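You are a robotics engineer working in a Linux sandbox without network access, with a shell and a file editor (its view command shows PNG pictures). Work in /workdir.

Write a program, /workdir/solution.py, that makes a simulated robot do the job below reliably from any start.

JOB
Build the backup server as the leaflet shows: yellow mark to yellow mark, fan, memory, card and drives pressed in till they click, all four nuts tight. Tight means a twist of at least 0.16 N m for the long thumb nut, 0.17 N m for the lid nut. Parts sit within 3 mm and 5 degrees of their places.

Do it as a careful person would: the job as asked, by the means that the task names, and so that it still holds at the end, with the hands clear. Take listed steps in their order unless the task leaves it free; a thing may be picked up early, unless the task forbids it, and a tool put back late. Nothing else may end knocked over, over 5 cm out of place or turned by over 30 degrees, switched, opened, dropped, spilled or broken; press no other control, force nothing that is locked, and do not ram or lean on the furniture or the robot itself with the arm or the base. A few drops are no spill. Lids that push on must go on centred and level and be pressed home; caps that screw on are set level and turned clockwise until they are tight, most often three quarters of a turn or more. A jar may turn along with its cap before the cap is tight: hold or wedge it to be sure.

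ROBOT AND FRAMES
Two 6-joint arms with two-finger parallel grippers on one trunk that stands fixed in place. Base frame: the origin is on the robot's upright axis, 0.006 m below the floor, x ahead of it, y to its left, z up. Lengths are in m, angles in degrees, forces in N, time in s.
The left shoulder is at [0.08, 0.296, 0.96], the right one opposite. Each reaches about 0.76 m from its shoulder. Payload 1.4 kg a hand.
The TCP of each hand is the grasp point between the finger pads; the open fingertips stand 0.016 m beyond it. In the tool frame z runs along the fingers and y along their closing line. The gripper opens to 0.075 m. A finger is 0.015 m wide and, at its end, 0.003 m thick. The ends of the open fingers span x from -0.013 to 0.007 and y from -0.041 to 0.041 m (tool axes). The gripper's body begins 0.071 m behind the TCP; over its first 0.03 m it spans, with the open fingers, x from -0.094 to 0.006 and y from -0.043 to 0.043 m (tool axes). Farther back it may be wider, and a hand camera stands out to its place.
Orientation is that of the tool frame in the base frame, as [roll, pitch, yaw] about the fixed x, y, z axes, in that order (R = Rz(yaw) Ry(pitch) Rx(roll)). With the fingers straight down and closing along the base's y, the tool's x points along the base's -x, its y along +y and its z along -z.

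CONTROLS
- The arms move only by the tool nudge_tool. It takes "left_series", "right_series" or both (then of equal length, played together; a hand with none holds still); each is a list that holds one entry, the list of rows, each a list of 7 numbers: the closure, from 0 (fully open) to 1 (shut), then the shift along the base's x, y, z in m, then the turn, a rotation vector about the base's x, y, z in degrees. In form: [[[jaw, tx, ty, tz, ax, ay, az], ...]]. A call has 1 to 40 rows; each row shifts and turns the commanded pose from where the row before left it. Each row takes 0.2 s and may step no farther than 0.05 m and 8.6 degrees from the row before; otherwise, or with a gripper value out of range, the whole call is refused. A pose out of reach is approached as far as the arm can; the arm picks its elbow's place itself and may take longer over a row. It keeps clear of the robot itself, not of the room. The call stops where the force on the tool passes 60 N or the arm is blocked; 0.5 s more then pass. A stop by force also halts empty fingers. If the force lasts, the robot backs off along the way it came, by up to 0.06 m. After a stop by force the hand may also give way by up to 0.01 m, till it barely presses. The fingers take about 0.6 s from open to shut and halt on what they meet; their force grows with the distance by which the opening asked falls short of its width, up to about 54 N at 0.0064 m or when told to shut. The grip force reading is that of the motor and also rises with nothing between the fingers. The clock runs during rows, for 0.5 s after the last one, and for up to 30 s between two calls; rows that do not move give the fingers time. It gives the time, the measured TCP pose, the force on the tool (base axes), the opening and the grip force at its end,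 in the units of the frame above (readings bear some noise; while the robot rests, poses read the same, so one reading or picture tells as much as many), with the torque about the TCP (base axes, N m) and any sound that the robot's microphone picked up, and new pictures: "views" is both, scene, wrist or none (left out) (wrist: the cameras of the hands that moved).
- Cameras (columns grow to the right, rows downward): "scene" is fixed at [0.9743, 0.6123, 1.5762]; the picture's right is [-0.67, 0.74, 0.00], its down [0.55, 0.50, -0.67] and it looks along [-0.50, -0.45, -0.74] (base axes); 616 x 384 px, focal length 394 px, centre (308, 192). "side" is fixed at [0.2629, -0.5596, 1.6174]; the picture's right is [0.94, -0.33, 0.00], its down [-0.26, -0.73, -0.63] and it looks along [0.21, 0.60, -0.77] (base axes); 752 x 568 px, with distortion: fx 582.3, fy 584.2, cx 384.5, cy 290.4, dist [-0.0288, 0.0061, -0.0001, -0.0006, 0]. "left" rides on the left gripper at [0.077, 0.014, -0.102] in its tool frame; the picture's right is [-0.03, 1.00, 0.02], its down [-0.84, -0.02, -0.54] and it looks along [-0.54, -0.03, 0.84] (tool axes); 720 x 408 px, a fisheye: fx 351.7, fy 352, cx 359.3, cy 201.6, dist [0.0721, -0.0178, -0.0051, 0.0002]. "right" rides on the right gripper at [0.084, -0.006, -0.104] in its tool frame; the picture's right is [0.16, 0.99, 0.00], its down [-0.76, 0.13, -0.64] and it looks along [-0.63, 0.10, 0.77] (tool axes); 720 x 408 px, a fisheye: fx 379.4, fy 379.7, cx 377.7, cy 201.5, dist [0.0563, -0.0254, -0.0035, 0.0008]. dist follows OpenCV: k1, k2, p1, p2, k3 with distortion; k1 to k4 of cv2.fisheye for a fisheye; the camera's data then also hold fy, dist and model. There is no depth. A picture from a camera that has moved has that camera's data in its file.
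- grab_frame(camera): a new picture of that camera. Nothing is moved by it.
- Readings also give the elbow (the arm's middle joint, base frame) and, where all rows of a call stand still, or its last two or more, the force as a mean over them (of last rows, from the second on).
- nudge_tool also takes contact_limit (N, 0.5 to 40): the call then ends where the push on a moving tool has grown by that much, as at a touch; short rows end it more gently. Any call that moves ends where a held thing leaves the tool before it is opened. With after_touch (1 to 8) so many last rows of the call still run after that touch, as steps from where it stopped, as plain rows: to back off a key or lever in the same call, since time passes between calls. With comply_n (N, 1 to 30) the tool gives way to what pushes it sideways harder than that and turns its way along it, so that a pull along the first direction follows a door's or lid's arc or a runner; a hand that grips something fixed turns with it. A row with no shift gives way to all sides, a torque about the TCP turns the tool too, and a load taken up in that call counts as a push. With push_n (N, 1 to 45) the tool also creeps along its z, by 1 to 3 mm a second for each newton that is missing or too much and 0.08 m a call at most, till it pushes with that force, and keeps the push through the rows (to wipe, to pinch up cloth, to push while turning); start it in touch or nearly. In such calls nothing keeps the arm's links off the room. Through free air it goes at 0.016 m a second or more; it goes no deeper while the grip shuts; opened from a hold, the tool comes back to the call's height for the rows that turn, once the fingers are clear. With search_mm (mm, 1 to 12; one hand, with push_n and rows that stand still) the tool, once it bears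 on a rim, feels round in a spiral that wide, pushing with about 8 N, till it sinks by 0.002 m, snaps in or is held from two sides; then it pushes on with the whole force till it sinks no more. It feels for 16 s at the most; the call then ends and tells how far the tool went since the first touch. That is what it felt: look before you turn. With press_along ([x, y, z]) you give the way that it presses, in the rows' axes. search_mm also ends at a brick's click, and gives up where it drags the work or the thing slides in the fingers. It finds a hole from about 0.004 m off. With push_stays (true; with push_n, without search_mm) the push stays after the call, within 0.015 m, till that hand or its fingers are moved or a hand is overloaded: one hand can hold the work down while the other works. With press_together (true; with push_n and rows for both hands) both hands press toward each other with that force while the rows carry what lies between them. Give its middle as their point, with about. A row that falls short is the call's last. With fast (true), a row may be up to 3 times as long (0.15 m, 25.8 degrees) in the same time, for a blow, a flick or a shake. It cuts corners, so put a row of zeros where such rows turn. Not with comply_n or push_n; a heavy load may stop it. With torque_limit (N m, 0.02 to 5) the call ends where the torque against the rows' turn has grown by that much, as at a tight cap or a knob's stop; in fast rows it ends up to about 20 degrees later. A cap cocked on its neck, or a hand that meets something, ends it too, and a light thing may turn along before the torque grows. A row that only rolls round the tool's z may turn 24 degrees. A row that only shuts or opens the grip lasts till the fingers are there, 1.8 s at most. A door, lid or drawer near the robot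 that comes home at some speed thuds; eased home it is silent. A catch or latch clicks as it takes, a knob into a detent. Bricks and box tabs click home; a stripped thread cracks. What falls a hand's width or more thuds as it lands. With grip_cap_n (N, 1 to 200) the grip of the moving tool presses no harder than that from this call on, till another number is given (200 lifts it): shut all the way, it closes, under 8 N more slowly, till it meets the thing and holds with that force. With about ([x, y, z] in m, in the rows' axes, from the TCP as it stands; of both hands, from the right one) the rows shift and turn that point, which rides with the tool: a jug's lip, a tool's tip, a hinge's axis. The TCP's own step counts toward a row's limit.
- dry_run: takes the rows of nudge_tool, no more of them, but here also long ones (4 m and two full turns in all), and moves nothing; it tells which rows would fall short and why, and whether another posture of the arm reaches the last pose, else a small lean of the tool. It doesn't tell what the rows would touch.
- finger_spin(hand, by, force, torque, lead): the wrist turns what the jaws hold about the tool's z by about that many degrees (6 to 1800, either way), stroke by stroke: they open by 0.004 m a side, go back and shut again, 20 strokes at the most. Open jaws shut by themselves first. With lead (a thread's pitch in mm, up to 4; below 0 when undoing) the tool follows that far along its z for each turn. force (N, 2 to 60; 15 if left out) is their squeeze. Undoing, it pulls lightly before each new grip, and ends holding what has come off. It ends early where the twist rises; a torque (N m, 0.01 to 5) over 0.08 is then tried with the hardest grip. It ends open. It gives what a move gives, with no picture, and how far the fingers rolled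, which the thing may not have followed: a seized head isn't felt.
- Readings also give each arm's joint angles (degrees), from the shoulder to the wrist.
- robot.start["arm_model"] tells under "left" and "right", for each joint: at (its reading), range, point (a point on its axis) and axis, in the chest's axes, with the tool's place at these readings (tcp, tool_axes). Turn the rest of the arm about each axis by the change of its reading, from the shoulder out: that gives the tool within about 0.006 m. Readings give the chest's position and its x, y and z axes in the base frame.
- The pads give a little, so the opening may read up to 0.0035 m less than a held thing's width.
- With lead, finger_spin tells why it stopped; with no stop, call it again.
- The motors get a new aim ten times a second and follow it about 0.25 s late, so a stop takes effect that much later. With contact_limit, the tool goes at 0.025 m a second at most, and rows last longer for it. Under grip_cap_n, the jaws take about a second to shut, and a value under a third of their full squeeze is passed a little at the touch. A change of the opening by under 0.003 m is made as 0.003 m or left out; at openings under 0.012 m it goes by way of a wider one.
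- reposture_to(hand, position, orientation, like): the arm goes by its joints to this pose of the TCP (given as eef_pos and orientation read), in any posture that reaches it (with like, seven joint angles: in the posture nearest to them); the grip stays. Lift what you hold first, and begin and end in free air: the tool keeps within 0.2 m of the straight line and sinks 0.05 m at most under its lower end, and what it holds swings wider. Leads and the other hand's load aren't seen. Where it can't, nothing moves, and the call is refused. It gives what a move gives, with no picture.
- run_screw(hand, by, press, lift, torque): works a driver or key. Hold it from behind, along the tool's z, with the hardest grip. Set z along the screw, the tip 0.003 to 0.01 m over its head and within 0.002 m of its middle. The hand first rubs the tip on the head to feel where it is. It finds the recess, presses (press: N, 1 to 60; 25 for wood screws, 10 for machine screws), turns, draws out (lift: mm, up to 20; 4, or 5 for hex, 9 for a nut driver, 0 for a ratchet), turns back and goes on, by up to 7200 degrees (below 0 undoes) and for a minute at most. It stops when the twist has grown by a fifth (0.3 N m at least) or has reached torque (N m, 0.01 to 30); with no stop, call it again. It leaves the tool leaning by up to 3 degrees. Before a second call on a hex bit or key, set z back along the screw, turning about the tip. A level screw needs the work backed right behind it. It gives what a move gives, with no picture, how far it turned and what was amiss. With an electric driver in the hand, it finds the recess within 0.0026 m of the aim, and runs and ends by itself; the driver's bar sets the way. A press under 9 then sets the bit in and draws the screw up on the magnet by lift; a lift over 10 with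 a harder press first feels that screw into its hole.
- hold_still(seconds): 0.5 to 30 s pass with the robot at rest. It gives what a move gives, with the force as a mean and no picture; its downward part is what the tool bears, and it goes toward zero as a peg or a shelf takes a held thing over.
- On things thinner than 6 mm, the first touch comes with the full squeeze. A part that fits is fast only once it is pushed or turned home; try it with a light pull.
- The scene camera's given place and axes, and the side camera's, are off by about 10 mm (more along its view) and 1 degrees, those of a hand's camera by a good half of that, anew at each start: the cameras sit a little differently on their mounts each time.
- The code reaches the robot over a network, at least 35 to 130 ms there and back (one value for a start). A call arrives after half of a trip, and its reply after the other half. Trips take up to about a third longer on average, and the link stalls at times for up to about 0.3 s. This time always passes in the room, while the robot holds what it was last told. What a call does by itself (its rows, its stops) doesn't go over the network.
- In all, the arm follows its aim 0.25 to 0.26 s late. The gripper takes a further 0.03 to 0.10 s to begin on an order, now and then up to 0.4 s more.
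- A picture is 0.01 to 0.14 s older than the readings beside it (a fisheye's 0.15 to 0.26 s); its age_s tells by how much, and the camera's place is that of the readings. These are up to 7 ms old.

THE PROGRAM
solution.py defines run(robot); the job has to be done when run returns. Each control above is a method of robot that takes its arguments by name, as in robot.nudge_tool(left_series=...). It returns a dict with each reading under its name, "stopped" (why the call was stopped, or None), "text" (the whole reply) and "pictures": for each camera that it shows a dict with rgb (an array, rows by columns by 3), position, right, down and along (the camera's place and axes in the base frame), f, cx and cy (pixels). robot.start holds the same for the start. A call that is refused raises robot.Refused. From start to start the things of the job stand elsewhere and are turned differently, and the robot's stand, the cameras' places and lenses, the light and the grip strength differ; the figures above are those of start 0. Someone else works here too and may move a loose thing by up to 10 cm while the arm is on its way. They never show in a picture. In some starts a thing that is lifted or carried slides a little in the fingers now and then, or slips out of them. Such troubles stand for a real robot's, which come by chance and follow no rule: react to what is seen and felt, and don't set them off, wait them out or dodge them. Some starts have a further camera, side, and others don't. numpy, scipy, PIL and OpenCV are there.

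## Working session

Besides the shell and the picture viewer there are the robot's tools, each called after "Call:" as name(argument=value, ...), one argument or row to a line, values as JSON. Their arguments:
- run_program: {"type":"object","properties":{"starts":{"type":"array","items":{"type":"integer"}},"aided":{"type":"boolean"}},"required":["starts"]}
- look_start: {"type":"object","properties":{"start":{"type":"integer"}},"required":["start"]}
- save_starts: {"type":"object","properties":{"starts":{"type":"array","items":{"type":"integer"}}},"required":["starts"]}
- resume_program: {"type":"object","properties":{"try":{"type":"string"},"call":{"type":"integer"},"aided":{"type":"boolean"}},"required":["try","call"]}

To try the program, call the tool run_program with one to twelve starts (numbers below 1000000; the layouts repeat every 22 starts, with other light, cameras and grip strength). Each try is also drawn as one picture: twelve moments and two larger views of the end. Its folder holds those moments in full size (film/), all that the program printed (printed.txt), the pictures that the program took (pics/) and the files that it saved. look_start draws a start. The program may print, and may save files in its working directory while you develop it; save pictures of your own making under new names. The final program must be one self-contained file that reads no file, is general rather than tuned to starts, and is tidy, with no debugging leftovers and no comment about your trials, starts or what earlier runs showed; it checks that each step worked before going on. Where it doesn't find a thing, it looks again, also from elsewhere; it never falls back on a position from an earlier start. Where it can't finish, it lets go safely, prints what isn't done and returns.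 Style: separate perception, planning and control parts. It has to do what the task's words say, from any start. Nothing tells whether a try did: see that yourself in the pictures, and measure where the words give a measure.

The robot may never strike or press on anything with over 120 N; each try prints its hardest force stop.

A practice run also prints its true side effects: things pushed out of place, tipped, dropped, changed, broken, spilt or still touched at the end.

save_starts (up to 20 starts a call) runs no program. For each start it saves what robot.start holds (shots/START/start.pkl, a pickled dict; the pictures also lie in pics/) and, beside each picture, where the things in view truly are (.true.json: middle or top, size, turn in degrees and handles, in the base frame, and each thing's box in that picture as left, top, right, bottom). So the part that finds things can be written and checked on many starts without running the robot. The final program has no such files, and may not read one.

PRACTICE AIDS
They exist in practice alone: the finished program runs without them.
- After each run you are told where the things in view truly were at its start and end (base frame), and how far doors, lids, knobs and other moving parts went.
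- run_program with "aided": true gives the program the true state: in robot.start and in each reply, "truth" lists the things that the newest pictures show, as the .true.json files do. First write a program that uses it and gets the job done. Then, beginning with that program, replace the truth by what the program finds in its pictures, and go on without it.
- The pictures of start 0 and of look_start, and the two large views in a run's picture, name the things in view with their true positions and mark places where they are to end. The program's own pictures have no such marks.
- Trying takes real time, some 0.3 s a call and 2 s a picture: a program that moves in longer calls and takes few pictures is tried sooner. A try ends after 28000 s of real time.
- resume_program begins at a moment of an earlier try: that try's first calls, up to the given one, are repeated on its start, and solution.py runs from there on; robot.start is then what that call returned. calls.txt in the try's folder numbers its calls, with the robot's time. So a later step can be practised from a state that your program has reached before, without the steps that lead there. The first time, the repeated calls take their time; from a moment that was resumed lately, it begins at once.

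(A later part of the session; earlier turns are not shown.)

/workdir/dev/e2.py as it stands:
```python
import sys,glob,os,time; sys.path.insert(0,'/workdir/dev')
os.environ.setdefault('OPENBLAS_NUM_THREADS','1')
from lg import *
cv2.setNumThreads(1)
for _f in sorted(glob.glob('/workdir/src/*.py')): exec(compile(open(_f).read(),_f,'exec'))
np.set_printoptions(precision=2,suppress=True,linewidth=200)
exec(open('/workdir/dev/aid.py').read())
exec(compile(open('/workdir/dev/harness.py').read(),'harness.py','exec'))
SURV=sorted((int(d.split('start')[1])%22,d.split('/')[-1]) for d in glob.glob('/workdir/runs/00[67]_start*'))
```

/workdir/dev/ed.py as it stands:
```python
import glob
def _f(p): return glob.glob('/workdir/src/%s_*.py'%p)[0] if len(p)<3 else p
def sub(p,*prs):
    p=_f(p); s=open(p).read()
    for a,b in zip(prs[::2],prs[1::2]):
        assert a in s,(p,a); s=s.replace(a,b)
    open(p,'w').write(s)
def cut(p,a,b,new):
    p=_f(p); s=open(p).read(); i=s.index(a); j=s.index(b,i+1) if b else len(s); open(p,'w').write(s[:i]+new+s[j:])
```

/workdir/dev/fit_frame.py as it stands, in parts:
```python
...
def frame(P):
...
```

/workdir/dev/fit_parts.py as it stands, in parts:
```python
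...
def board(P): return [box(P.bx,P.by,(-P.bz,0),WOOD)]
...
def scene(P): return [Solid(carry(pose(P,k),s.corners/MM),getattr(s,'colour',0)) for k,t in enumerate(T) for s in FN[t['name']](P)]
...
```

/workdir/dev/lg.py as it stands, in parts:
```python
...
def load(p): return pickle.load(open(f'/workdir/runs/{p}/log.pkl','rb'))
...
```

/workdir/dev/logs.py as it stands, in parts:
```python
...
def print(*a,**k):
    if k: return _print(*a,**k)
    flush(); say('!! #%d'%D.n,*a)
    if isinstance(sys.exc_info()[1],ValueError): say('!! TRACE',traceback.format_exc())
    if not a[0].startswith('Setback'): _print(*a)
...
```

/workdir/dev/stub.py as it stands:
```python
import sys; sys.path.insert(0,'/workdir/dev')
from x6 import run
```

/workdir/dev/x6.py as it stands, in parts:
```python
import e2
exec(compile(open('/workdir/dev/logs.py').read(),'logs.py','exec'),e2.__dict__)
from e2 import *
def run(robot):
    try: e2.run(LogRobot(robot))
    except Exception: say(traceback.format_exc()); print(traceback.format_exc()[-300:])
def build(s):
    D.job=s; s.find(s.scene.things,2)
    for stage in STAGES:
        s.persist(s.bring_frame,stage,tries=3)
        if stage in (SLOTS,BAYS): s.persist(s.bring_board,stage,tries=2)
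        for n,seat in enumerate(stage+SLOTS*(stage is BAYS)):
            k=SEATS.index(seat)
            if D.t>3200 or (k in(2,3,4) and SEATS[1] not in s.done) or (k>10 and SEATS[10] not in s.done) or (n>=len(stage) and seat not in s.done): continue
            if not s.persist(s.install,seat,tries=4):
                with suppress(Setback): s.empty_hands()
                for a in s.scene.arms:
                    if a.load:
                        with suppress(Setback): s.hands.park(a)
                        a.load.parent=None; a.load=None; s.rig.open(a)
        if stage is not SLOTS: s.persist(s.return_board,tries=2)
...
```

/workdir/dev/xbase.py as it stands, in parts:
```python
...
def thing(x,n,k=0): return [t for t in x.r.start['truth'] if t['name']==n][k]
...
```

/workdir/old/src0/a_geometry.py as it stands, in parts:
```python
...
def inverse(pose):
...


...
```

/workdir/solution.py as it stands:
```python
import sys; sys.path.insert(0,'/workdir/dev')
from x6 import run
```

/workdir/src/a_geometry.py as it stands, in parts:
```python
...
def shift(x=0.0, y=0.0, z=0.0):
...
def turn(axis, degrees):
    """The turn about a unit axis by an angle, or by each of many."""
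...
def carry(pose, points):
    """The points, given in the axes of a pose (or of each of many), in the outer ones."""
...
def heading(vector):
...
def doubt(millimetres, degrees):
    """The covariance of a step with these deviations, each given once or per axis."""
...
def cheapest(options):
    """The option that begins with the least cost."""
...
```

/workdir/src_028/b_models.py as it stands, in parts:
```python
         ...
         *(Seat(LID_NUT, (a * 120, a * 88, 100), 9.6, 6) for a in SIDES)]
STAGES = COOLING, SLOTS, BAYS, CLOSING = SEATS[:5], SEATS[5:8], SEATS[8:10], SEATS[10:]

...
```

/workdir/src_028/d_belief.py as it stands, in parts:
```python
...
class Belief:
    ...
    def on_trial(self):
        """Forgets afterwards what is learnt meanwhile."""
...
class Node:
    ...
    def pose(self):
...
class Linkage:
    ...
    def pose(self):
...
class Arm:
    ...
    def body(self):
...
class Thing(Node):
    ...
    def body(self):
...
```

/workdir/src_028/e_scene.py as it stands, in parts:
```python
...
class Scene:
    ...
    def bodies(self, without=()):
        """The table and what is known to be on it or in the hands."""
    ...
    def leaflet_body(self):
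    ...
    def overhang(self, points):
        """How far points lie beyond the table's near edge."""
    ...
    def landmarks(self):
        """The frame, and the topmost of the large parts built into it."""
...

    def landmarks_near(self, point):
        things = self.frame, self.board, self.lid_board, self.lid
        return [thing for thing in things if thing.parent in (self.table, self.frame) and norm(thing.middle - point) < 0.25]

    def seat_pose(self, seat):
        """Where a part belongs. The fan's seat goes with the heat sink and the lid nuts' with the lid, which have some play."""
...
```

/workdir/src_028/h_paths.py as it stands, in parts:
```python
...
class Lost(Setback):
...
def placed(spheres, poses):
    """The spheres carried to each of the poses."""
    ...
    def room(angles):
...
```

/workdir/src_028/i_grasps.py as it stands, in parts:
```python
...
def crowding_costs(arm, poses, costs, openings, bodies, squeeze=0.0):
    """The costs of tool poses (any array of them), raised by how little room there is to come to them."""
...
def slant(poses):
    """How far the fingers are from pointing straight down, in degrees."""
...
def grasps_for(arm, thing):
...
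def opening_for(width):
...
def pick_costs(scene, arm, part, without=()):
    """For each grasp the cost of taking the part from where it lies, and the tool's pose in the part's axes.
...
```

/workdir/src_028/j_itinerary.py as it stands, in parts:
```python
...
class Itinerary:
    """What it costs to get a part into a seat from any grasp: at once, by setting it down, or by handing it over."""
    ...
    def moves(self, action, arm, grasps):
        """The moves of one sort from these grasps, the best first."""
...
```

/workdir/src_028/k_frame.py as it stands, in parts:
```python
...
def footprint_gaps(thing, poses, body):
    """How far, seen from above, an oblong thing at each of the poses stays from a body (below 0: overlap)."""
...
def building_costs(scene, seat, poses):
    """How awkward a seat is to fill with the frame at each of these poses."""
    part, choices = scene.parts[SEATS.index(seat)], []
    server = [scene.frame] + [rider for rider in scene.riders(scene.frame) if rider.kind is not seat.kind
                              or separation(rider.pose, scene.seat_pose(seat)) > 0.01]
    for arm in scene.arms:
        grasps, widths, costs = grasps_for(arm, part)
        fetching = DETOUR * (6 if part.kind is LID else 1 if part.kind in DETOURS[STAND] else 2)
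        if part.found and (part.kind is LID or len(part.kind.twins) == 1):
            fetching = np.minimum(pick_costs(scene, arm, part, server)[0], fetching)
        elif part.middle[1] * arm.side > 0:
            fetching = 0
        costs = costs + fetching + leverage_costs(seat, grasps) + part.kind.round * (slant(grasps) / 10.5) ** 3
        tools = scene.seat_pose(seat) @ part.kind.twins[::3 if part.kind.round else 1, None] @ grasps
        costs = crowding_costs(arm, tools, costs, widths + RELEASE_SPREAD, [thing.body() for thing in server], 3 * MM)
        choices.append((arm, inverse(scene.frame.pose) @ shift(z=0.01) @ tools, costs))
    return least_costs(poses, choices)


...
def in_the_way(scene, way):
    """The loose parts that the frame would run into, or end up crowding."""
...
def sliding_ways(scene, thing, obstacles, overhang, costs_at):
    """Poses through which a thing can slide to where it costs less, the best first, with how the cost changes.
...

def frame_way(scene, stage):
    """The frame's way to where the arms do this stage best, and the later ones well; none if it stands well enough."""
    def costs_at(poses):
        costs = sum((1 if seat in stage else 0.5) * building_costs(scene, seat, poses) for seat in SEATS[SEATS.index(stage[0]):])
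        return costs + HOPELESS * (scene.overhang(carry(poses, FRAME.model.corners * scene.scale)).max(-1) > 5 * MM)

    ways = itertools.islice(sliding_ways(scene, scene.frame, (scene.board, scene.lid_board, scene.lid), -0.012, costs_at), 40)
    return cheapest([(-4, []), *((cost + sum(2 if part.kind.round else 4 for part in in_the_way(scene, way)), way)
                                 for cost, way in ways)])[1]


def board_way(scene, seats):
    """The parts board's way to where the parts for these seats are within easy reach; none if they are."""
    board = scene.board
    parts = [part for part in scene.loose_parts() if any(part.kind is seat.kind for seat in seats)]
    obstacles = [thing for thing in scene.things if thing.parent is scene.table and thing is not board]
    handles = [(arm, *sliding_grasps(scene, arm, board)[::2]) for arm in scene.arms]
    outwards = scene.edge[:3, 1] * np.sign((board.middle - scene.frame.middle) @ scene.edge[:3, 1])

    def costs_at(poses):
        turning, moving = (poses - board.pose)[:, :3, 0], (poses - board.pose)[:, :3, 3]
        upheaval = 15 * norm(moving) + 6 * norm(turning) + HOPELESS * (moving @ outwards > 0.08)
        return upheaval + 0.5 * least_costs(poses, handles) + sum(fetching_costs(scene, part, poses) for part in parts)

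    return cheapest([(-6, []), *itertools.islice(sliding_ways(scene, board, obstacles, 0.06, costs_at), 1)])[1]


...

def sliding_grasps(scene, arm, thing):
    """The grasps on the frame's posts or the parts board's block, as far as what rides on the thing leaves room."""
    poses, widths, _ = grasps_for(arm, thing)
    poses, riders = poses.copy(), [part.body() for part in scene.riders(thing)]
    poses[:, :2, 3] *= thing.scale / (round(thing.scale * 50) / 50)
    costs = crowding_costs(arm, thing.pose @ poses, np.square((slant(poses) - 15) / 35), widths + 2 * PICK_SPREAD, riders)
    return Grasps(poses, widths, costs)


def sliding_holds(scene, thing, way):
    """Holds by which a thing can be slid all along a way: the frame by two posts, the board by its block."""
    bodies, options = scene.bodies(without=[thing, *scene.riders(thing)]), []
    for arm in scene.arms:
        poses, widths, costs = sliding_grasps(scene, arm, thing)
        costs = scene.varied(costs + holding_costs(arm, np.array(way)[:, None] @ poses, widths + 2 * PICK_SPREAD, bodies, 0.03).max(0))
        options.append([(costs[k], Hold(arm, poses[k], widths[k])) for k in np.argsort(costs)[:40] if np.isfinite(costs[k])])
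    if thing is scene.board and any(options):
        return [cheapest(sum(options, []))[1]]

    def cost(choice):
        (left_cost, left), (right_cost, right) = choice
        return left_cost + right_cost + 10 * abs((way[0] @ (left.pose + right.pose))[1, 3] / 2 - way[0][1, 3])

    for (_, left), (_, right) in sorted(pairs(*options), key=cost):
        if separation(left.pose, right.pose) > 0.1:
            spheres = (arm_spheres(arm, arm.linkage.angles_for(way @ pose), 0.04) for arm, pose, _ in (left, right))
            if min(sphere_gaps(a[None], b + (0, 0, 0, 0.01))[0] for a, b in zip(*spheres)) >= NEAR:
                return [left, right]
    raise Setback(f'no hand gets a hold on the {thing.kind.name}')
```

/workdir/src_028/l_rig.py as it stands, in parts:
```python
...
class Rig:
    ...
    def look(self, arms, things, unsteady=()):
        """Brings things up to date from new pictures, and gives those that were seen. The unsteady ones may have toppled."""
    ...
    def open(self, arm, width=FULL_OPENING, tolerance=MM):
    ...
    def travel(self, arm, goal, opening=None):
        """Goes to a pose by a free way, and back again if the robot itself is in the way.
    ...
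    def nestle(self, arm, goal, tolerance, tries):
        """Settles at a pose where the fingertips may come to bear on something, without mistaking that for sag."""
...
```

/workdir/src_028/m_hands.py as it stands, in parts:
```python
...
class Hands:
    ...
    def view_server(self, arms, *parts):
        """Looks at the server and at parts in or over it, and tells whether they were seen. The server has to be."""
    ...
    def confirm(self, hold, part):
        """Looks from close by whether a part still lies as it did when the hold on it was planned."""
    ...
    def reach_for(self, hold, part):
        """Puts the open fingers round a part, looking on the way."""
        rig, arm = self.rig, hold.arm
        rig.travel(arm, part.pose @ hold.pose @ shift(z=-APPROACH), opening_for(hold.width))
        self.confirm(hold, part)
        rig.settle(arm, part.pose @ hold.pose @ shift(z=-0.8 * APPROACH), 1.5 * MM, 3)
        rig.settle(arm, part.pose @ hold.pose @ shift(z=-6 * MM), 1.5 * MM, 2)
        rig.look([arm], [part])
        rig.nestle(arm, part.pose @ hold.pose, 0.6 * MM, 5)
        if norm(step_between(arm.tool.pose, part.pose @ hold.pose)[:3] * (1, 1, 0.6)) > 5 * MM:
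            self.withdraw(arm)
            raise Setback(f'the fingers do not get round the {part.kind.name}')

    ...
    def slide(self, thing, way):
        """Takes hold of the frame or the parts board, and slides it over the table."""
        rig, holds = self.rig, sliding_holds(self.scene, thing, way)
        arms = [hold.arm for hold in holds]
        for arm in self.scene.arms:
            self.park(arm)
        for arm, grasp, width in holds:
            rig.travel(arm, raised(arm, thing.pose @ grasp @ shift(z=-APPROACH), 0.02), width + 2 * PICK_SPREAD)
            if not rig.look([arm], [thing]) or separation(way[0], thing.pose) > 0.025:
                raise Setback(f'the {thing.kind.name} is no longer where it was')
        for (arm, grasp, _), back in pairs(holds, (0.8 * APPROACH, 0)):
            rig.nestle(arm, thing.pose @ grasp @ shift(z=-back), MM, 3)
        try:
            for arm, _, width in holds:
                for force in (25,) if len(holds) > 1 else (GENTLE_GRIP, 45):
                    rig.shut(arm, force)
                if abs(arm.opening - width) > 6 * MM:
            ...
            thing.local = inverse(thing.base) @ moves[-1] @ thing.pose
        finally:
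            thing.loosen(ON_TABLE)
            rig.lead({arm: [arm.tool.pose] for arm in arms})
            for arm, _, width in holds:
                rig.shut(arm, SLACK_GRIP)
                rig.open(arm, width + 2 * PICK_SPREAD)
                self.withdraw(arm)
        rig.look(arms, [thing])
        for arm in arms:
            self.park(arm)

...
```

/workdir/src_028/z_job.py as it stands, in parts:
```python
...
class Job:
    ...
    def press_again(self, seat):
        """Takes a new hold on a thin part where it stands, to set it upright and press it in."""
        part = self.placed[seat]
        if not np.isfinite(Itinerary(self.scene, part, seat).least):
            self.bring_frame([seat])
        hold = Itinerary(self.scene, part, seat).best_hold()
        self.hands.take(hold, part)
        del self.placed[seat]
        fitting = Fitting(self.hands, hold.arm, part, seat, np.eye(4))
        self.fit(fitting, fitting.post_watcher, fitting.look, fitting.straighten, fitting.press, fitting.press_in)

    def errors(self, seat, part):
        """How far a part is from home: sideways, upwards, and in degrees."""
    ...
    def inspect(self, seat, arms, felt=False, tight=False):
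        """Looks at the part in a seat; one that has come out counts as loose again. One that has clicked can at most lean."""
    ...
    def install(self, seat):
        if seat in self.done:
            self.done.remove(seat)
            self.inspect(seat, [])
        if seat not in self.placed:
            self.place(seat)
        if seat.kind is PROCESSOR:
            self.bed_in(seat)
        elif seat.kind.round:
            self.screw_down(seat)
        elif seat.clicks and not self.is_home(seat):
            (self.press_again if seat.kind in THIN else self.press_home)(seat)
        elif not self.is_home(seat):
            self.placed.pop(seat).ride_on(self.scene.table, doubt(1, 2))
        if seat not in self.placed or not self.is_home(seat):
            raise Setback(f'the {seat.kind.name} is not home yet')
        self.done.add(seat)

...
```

```bash
cd /workdir/dev; cat > tt.py <<'EOF'
from x6 import *
import builtins,json; print=builtins.print
j,D.truth=pickle.load(open('/workdir/runs/029_start200/ck_preturn_board_1123.pkl','rb')); sc=j.scene; a=sc.arms[0]; p=sc.lid
print('edge',sc.edge[:2,3],heading(sc.edge[:,0]))
for yaw in (120,110,100,90,80,70,60,50):
  for xy in ((.49,-.05),(.51,-.03),(.52,-.01)):
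    F=shift(*xy,sc.frame.pose[2,3])@turn(Z,yaw)
    with sc.belief.on_trial():
        sc.frame.put(sc.table,F,doubt(0,0))
        it=Itinerary(sc,p,SEATS[10]); c,P=pick_costs(sc,a,p); k=np.isfinite(c)
        m=list(itertools.islice(it.moves(SEAT,a,Grasps(P[k],grasps_for(a,p).widths[k],c[k])),1))
        print(yaw,xy,'over %.0f'%(1e3*sc.overhang(carry(F,FRAME.model.corners*sc.scale)).max()),'gaps',[round(1e3*footprint_gaps(sc.frame,F[None],b)[0]) for b in (sc.leaflet_body(),sc.board.body(),sc.lid_board.body(),sc.lid.body())],[round(building_costs(sc,s,F[None])[0],1) for s in CLOSING],m and round(m[0].cost,1))
EOF
python tt.py | sed 's/np.float64//g'
```

```text
edge [0.42 0.13] -38.999999999999915
120 (0.49, -0.05) over -3 gaps [77, -16, 70, 65] [(18.1), (0.0), (45.0)] 13.6
120 (0.51, -0.03) over -6 gaps [74, 12, 42, 37] [(18.1), (0.0), (45.0)] 13.6
120 (0.52, -0.01) over -1 gaps [79, 34, 21, 19] [(18.1), (0.0), (45.0)] 13.6
110 (0.49, -0.05) over 3 gaps [72, -29, 53, 50] [(18.1), (0.0), (29.7)] 13.6
110 (0.51, -0.03) over -0 gaps [69, -1, 25, 22] [(18.1), (0.0), (45.0)] 13.6
110 (0.52, -0.01) over 4 gaps [73, 21, 4, 0] [(18.1), (0.0), (45.0)] 13.6
100 (0.49, -0.05) over 3 gaps [71, -38, 41, 41] [(18.1), (0.0), (26.4)] 13.6
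100 (0.51, -0.03) over 0 gaps [68, -10, 13, 13] [(18.1), (0.0), (30.0)] 13.6
100 (0.52, -0.01) over 5 gaps [73, 12, -8, -9] [(18.1), (0.0), (45.0)] 13.6
90 (0.49, -0.05) over -2 gaps [76, -41, 34, 37] [(18.1), (0.0), (9.7)] 13.6
90 (0.51, -0.03) over -5 gaps [73, -13, 6, 9] [(18.2), (0.0), (26.3)] 13.7
90 (0.52, -0.01) over 0 gaps [78, 9, -16, -13] [(18.2), (0.0), (26.9)] 13.7
80 (0.49, -0.05) over -11 gaps [86, -39, 32, 39] [(18.4), (0.0), (2.5)] 13.9
80 (0.51, -0.03) over -14 gaps [83, -11, 3, 11] [(19.2), (0.0), (6.3)] 14.8
80 (0.52, -0.01) over -10 gaps [87, 11, -18, -11] [(19.9), (0.0), (8.9)] 15.6
70 (0.49, -0.05) over -26 gaps [100, -32, 35, 46] [(37.3), (0.0), (1.7)] []
70 (0.51, -0.03) over -29 gaps [97, -4, 7, 18] [(38.5), (0.0), (2.1)] []
70 (0.52, -0.01) over -24 gaps [102, 18, -14, -4] [(39.0), (0.0), (2.6)] []
60 (0.49, -0.05) over -45 gaps [119, -19, 43, 58] [(37.3), (0.1), (0.2)] []
60 (0.51, -0.03) over -48 gaps [116, 9, 15, 30] [(38.0), (0.2), (0.3)] []
60 (0.52, -0.01) over -43 gaps [121, 31, -6, 8] [(38.9), (0.3), (0.8)] []
50 (0.49, -0.05) over -63 gaps [137, -9, 57, 71] [(37.3), (0.7), (0.0)] []
50 (0.51, -0.03) over -66 gaps [134, 19, 28, 43] [(37.8), (1.3), (0.1)] []
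50 (0.52, -0.01) over -61 gaps [139, 41, 7, 21] [(38.8), (2.0), (0.1)] []
```

```bash
cd /workdir/dev && cat > /tmp/e.py <<'EOF'
from ed import *
sub('b','STAGES = COOLING, SLOTS, BAYS, CLOSING = SEATS[:5], SEATS[5:8], SEATS[8:10], SEATS[10:]','SLOTS, BAYS = SEATS[5:8], SEATS[8:10]\nSTAGES = SEATS[:5], SLOTS, BAYS, SEATS[10:11], SEATS[11:]')
sub('e','''    def landmarks_near(self, point):''','''    def handle_of(self, thing):
        """What the hands hold to slide a thing: itself, or the lid once that is on the frame."""
        return self.lid if self.lid.parent is thing is self.frame else thing

    def landmarks_near(self, point):''')
sub('k','''        fetching = DETOUR * (6 if part.kind is LID else 1 if part.kind in DETOURS[STAND] else 2)''','''        fetching = DETOUR * (7 if part.kind is LID else 1 if part.kind in DETOURS[STAND] else 2)''',
'''inverse(scene.frame.pose) @ shift(z=0.01) @ tools, costs))''','''inverse(scene.frame.pose) @ shift(z=0.03 if part.kind is LID else 0.01) @ tools, costs))''')
cut('k','def frame_way','def board_way','''def frame_way(scene, stage):
    """The frame's way to where the arms do this stage best, and the later ones well; none if it stands well enough."""
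    def costs_at(poses):
        total = HOPELESS * (scene.overhang(carry(poses, FRAME.model.corners * scene.scale)).max(-1) > 5 * MM)
        for seat in SEATS[SEATS.index(stage[0]):]:
            costs = building_costs(scene, seat, poses)
            total += costs if seat in stage else np.minimum(costs / 2, 12 if seat.kind is LID_NUT else np.inf)
        return total

    obstacles = [thing for thing in (scene.board, scene.lid_board, scene.lid) if thing.parent is not scene.frame]
    options = [(cost + sum(2 if part.kind.round else 4 for part in in_the_way(scene, way)), way)
               for cost, way in itertools.islice(sliding_ways(scene, scene.frame, obstacles, -0.012, costs_at), 40)]
    return cheapest([(-4 if scene.lid in obstacles else -10, []), *options])[1]


''')
cut('k','def sliding_grasps','    bodies, options = scene.bodies(without=[thing, *scene','''def sliding_grasps(scene, arm, thing):
    """The grasps by which a thing can be slid, as far as what rides on it leaves room."""
    held = scene.handle_of(thing)
    poses, widths, costs = grasps_for(arm, held)
    poses, riders = poses.copy(), [part.body() for part in scene.riders(thing) if part is not held]
    poses[:, :2, 3] *= thing.scale / (round(thing.scale * 50) / 50)
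    costs = costs + np.square((slant(poses) - 15) / 35)
    costs = crowding_costs(arm, held.pose @ poses, costs, widths + 2 * PICK_SPREAD, riders)
    return Grasps(inverse(thing.pose) @ held.pose @ poses, widths, costs)


def sliding_holds(scene, thing, way):
    """Holds for sliding a thing all along a way: the frame by two posts or its lid's handle, the board by its block."""
''')
sub('k','''    if thing is scene.board and any(options):''','''    if scene.handle_of(thing) is not scene.frame and any(options):''')
sub('m','''        arms = [hold.arm for hold in holds]
''','''        arms, guides = [hold.arm for hold in holds], dict.fromkeys([self.scene.handle_of(thing), thing])
''','''            if not rig.look([arm], [thing]) or''','''            if not rig.look([arm], guides) or''','''        rig.look(arms, [thing])
''','''        rig.look(arms, guides)
''','''        """Puts the open fingers round a part, looking on the way."""
        rig, arm = self.rig, hold.arm
        rig.travel(arm, part.pose @ hold.pose @ shift(z=-APPROACH), opening_for(hold.width))
        self.confirm(hold, part)
''','''        """Puts the open fingers round a part, looking on the way. One that stands in its slot goes by the server."""
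        rig, arm, slotted = self.rig, hold.arm, part.parent is self.scene.frame
        rig.travel(arm, part.pose @ hold.pose @ shift(z=-APPROACH), opening_for(hold.width))
        if slotted:
            self.view_server([arm])
        else:
            self.confirm(hold, part)
''','''        rig.look([arm], [part])
        rig.nestle(arm, part.pose @ hold.pose, 0.6 * MM, 5)''','''        rig.look([arm], self.scene.landmarks() if slotted else [part])
        rig.nestle(arm, part.pose @ hold.pose, 0.6 * MM, 5)''')
sub('z','''        part = self.placed[seat]
        if not np.isfinite(Itinerary(self.scene, part, seat).least):
''','''        part = self.placed[seat]
        upright = shift(z=np.clip(self.errors(seat, part)[1], 0, seat.entered * MM)) @ self.scene.seat_pose(seat)
        part.put(self.scene.frame, upright, doubt((1, 1, 2), 2))
        if not np.isfinite(Itinerary(self.scene, part, seat).least):
''','''        if seat in self.done:
            self.done.remove(seat)
            self.inspect(seat, [])
''','''        if seat in self.placed and seat.kind in THIN:
            self.done.discard(seat)
            self.inspect(seat, [])
''')
EOF
PYTHONPATH=. python /tmp/e.py; grep -n "CLOSING\|COOLING" *.py ../src/*.py | cut -c1-80; cd ..; echo "029_start200 preturn_board_1123 bring_frame3 10 bring_frame4 11 12" > dev/res.txt; sed 's/x6/x7/' dev/stub.py > solution.py
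```

```text
p1.py:79:        floors = np.where(on_lid, CLOSING[-1].place[2] * MM * scene.sca
p1.py:81:        floors = np.maximum(np.clip(floors, 0, 0.02), np.minimum(decks,
t.py:9:        floors = np.where(on_lid, CLOSING[-1].place[2] * MM * scene.scale
tt.py:12:        print(yaw,xy,'over %.0f'%(1e3*sc.overhang(carry(F,FRAME.model.c
../src/f_charts.py:121:        floors = np.maximum(np.clip(floors, 0, 0.02), np.
```

Call:
resume_program(
  try="029_start200",
  call=1123,
  aided=true,
)

```text
start 200: the program ran to its end; ended at 2614 s after 534 calls; force stops 0; side effects: none; picture: runs/030_start200/film.png
truly, at the start (base frame, m): server frame middle [0.589, -0.066, 0.797], turned 138.0 degrees; processor middle [0.362, -0.146, 0.758], turned 169.0 degrees; heat sink middle [0.29, -0.097, 0.752], turned -136.0 degrees; server lid middle [0.748, 0.166, 0.763], turned 142.0 degrees; long thumb nut middle [0.334, -0.32, 0.756], turned 5.0 degrees; long thumb nut middle [0.359, -0.363, 0.756], turned -12.0 degrees; processor fan middle [0.533, -0.461, 0.746], turned -43.0 degrees; memory module middle [0.386, -0.232, 0.764], turned -128.0 degrees; memory module middle [0.419, -0.258, 0.764], turned -128.0 degrees; network card middle [0.453, -0.282, 0.776], turned 142.0 degrees; backup drive middle [0.487, -0.31, 0.784], turned -38.0 degrees; backup drive middle [0.522, -0.337, 0.784], turned -38.0 degrees; lid nut middle [0.491, 0.145, 0.747], turned -94.0 degrees; lid nut middle [0.388, -0.01, 0.747], turned -91.0 degrees; server parts board middle [0.396, -0.286, 0.753], turned -128.0 degrees
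truly, at the end (base frame, m): server frame middle [0.552, -0.011, 0.797], turned 103.0 degrees; processor middle [0.557, -0.032, 0.76], turned 103.0 degrees; heat sink middle [0.556, -0.031, 0.775], turned 103.0 degrees; server lid middle [0.552, -0.012, 0.856], turned 103.0 degrees; long thumb nut middle [0.567, -0.077, 0.789], turned 2.0 degrees; long thumb nut middle [0.546, 0.014, 0.788], turned 54.0 degrees; processor fan middle [0.556, -0.031, 0.792], turned -167.0 degrees; memory module middle [0.494, -0.046, 0.771], turned 103.0 degrees; memory module middle [0.618, -0.018, 0.771], turned 103.0 degrees; network card middle [0.577, -0.119, 0.782], turned 103.0 degrees; backup drive middle [0.535, 0.063, 0.788], turned -77.0 degrees; backup drive middle [0.528, 0.094, 0.788], turned -77.0 degrees; lid nut middle [0.432, 0.092, 0.852], turned -110.0 degrees; lid nut middle [0.671, -0.114, 0.852], turned -13.0 degrees; server leaflet middle [0.789, -0.233, 0.871], turned -128.0 degrees; server parts board middle [0.395, -0.282, 0.753], turned -128.0 degrees
```

```bash
cd /workdir/dev; sed -i 's/^SLOTS, BAYS = SEATS\[5:8\], SEATS\[8:10\]$/SLOTS, BAYS, STUDS = SEATS[5:8], SEATS[8:10], SEATS[11:]/; s/^STAGES = SEATS\[:5\], SLOTS, BAYS, SEATS\[10:11\], SEATS\[11:\]/STAGES = SEATS[:5], SLOTS, BAYS, SEATS[10:11], STUDS/' ../src/b_models.py; sed -i 's/CLOSING\[-1\]/STUDS[0]/' ../src/f_charts.py; cd ..; cat src/*.py > solution.py; python dev/lint.py | head -3; grep -E "!!|^\*|step" runs/030_start200/say.txt | cut -c1-130; grep -A14 -m2 "step bring_frame" runs/030_start200/say.txt | tail -16 | cut -c1-130
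```

```text
3482 lines; longest 144 ; >130: 20 >120: 95
unused ['run']
undefined []
  step bring_frame 
* STEP 10 server lid
* pick #0 lid l(lean 46 off 30 wedge 6) slant 45
* => lid est 0.9 -1.2 0.1 true None click False lean 0.0
  step bring_frame 
* pick #56 nut l(lean 40 off 4 wedge 0) slant 41
* set down #84 [ 0.38 -0.23  0.75] off [ 5. -6.  0.] (7, 3, 0)
* slid #105 frame [  0.47  -0.06 143.41] [ 0.53 -0.04 95.41] off [18. -4.  7.]
!! #105 Setback: no hand gets a hold on the server frame.
* survey #123 scale 1.062
!! #123 Setback: no hand gets a hold on the server frame.
* survey #141 scale 1.061
!! #141 Setback: no hand gets a hold on the server frame.
* STEP 11 lid nut
* pick #141 nut r(lean 20 off 2 wedge 0) slant 20
!! #165 Setback: the right arm cannot reach that far.
* => nut est 0.5 2.2 1.1 true None click False lean 0.0
* => nut est 0.4 -0.5 0.6 true None click False lean 0.0
* STEP 12 lid nut
* pick #252 nut r(lean 40 off 4 wedge 0) slant 40
!! #311 Setback: the right arm cannot reach that far.
* set down #324 [ 0.38 -0.4   0.75] off [ 0. -3.  1.] (46, 2, 0)
* pick #324 nut r(lean 45 off 4 wedge 0) slant 44
* => nut est 1.0 2.5 2.4 true None click False lean 0.0
* => nut est 0.8 0.1 1.3 true None click False lean 0.0
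--
  step bring_frame 
* pick #56 nut l(lean 40 off 4 wedge 0) slant 41
  #59 look l:frame 0.73/153 d3.4 l:lid 0.99/129 d0.4 l:nut 1.00/110 d4.9
  #64 look l:nut 0.94/104 d1.7
  miss [-1.2 -0.  -1.3  0.1  0.3  0. ]
  width 22.0/23.3 59.7
  lift 0 33
  #72 look l:nut 0.91/92 d0.2
  in hand [-1.6  0.  -0.9  0.3 -0.6  0. ]
  #74 look l:frame 0.59/294 d2.5 l:board 0.89/148 d8.0 MISS lid
  #75 look l:nut 0.87/82 d3.9
  #84 look l:nut 0.95/108 d4.9
* set down #84 [ 0.38 -0.23  0.75] off [ 5. -6.  0.] (7, 3, 0)
  #88 look l:lid 0.94/159 d1.7 l:frame 1.00/22 d0.2
  #104 look l:lid 0.67/203 d17.9 l:frame 0.69/17 d0.3
```

```bash
cd /workdir; cp -r src src_031; cp dev/stub.py solution.py; rm -f runs/025_*/log.pk runs/024_*/log.pk runs/025_*/sc_*.pkl; cat dev/dg.sh
```

```text
r=$1; shift
for s in "$@"; do echo "=== $s"; grep -E '^(\* (STEP|slid|survey)|!!)' ../runs/${r}_start$s/say.txt | sed -E 's/Setback: //; s/^\* STEP ([0-9]+).*/S\1/; s/ scale [0-9.]+//; s/^\* //; s/ off .*//; s/\[ +/[/g; s/  +/ /g; s/ the / /g' | cut -c1-75 | tr '\n' ';' ; echo; done
```

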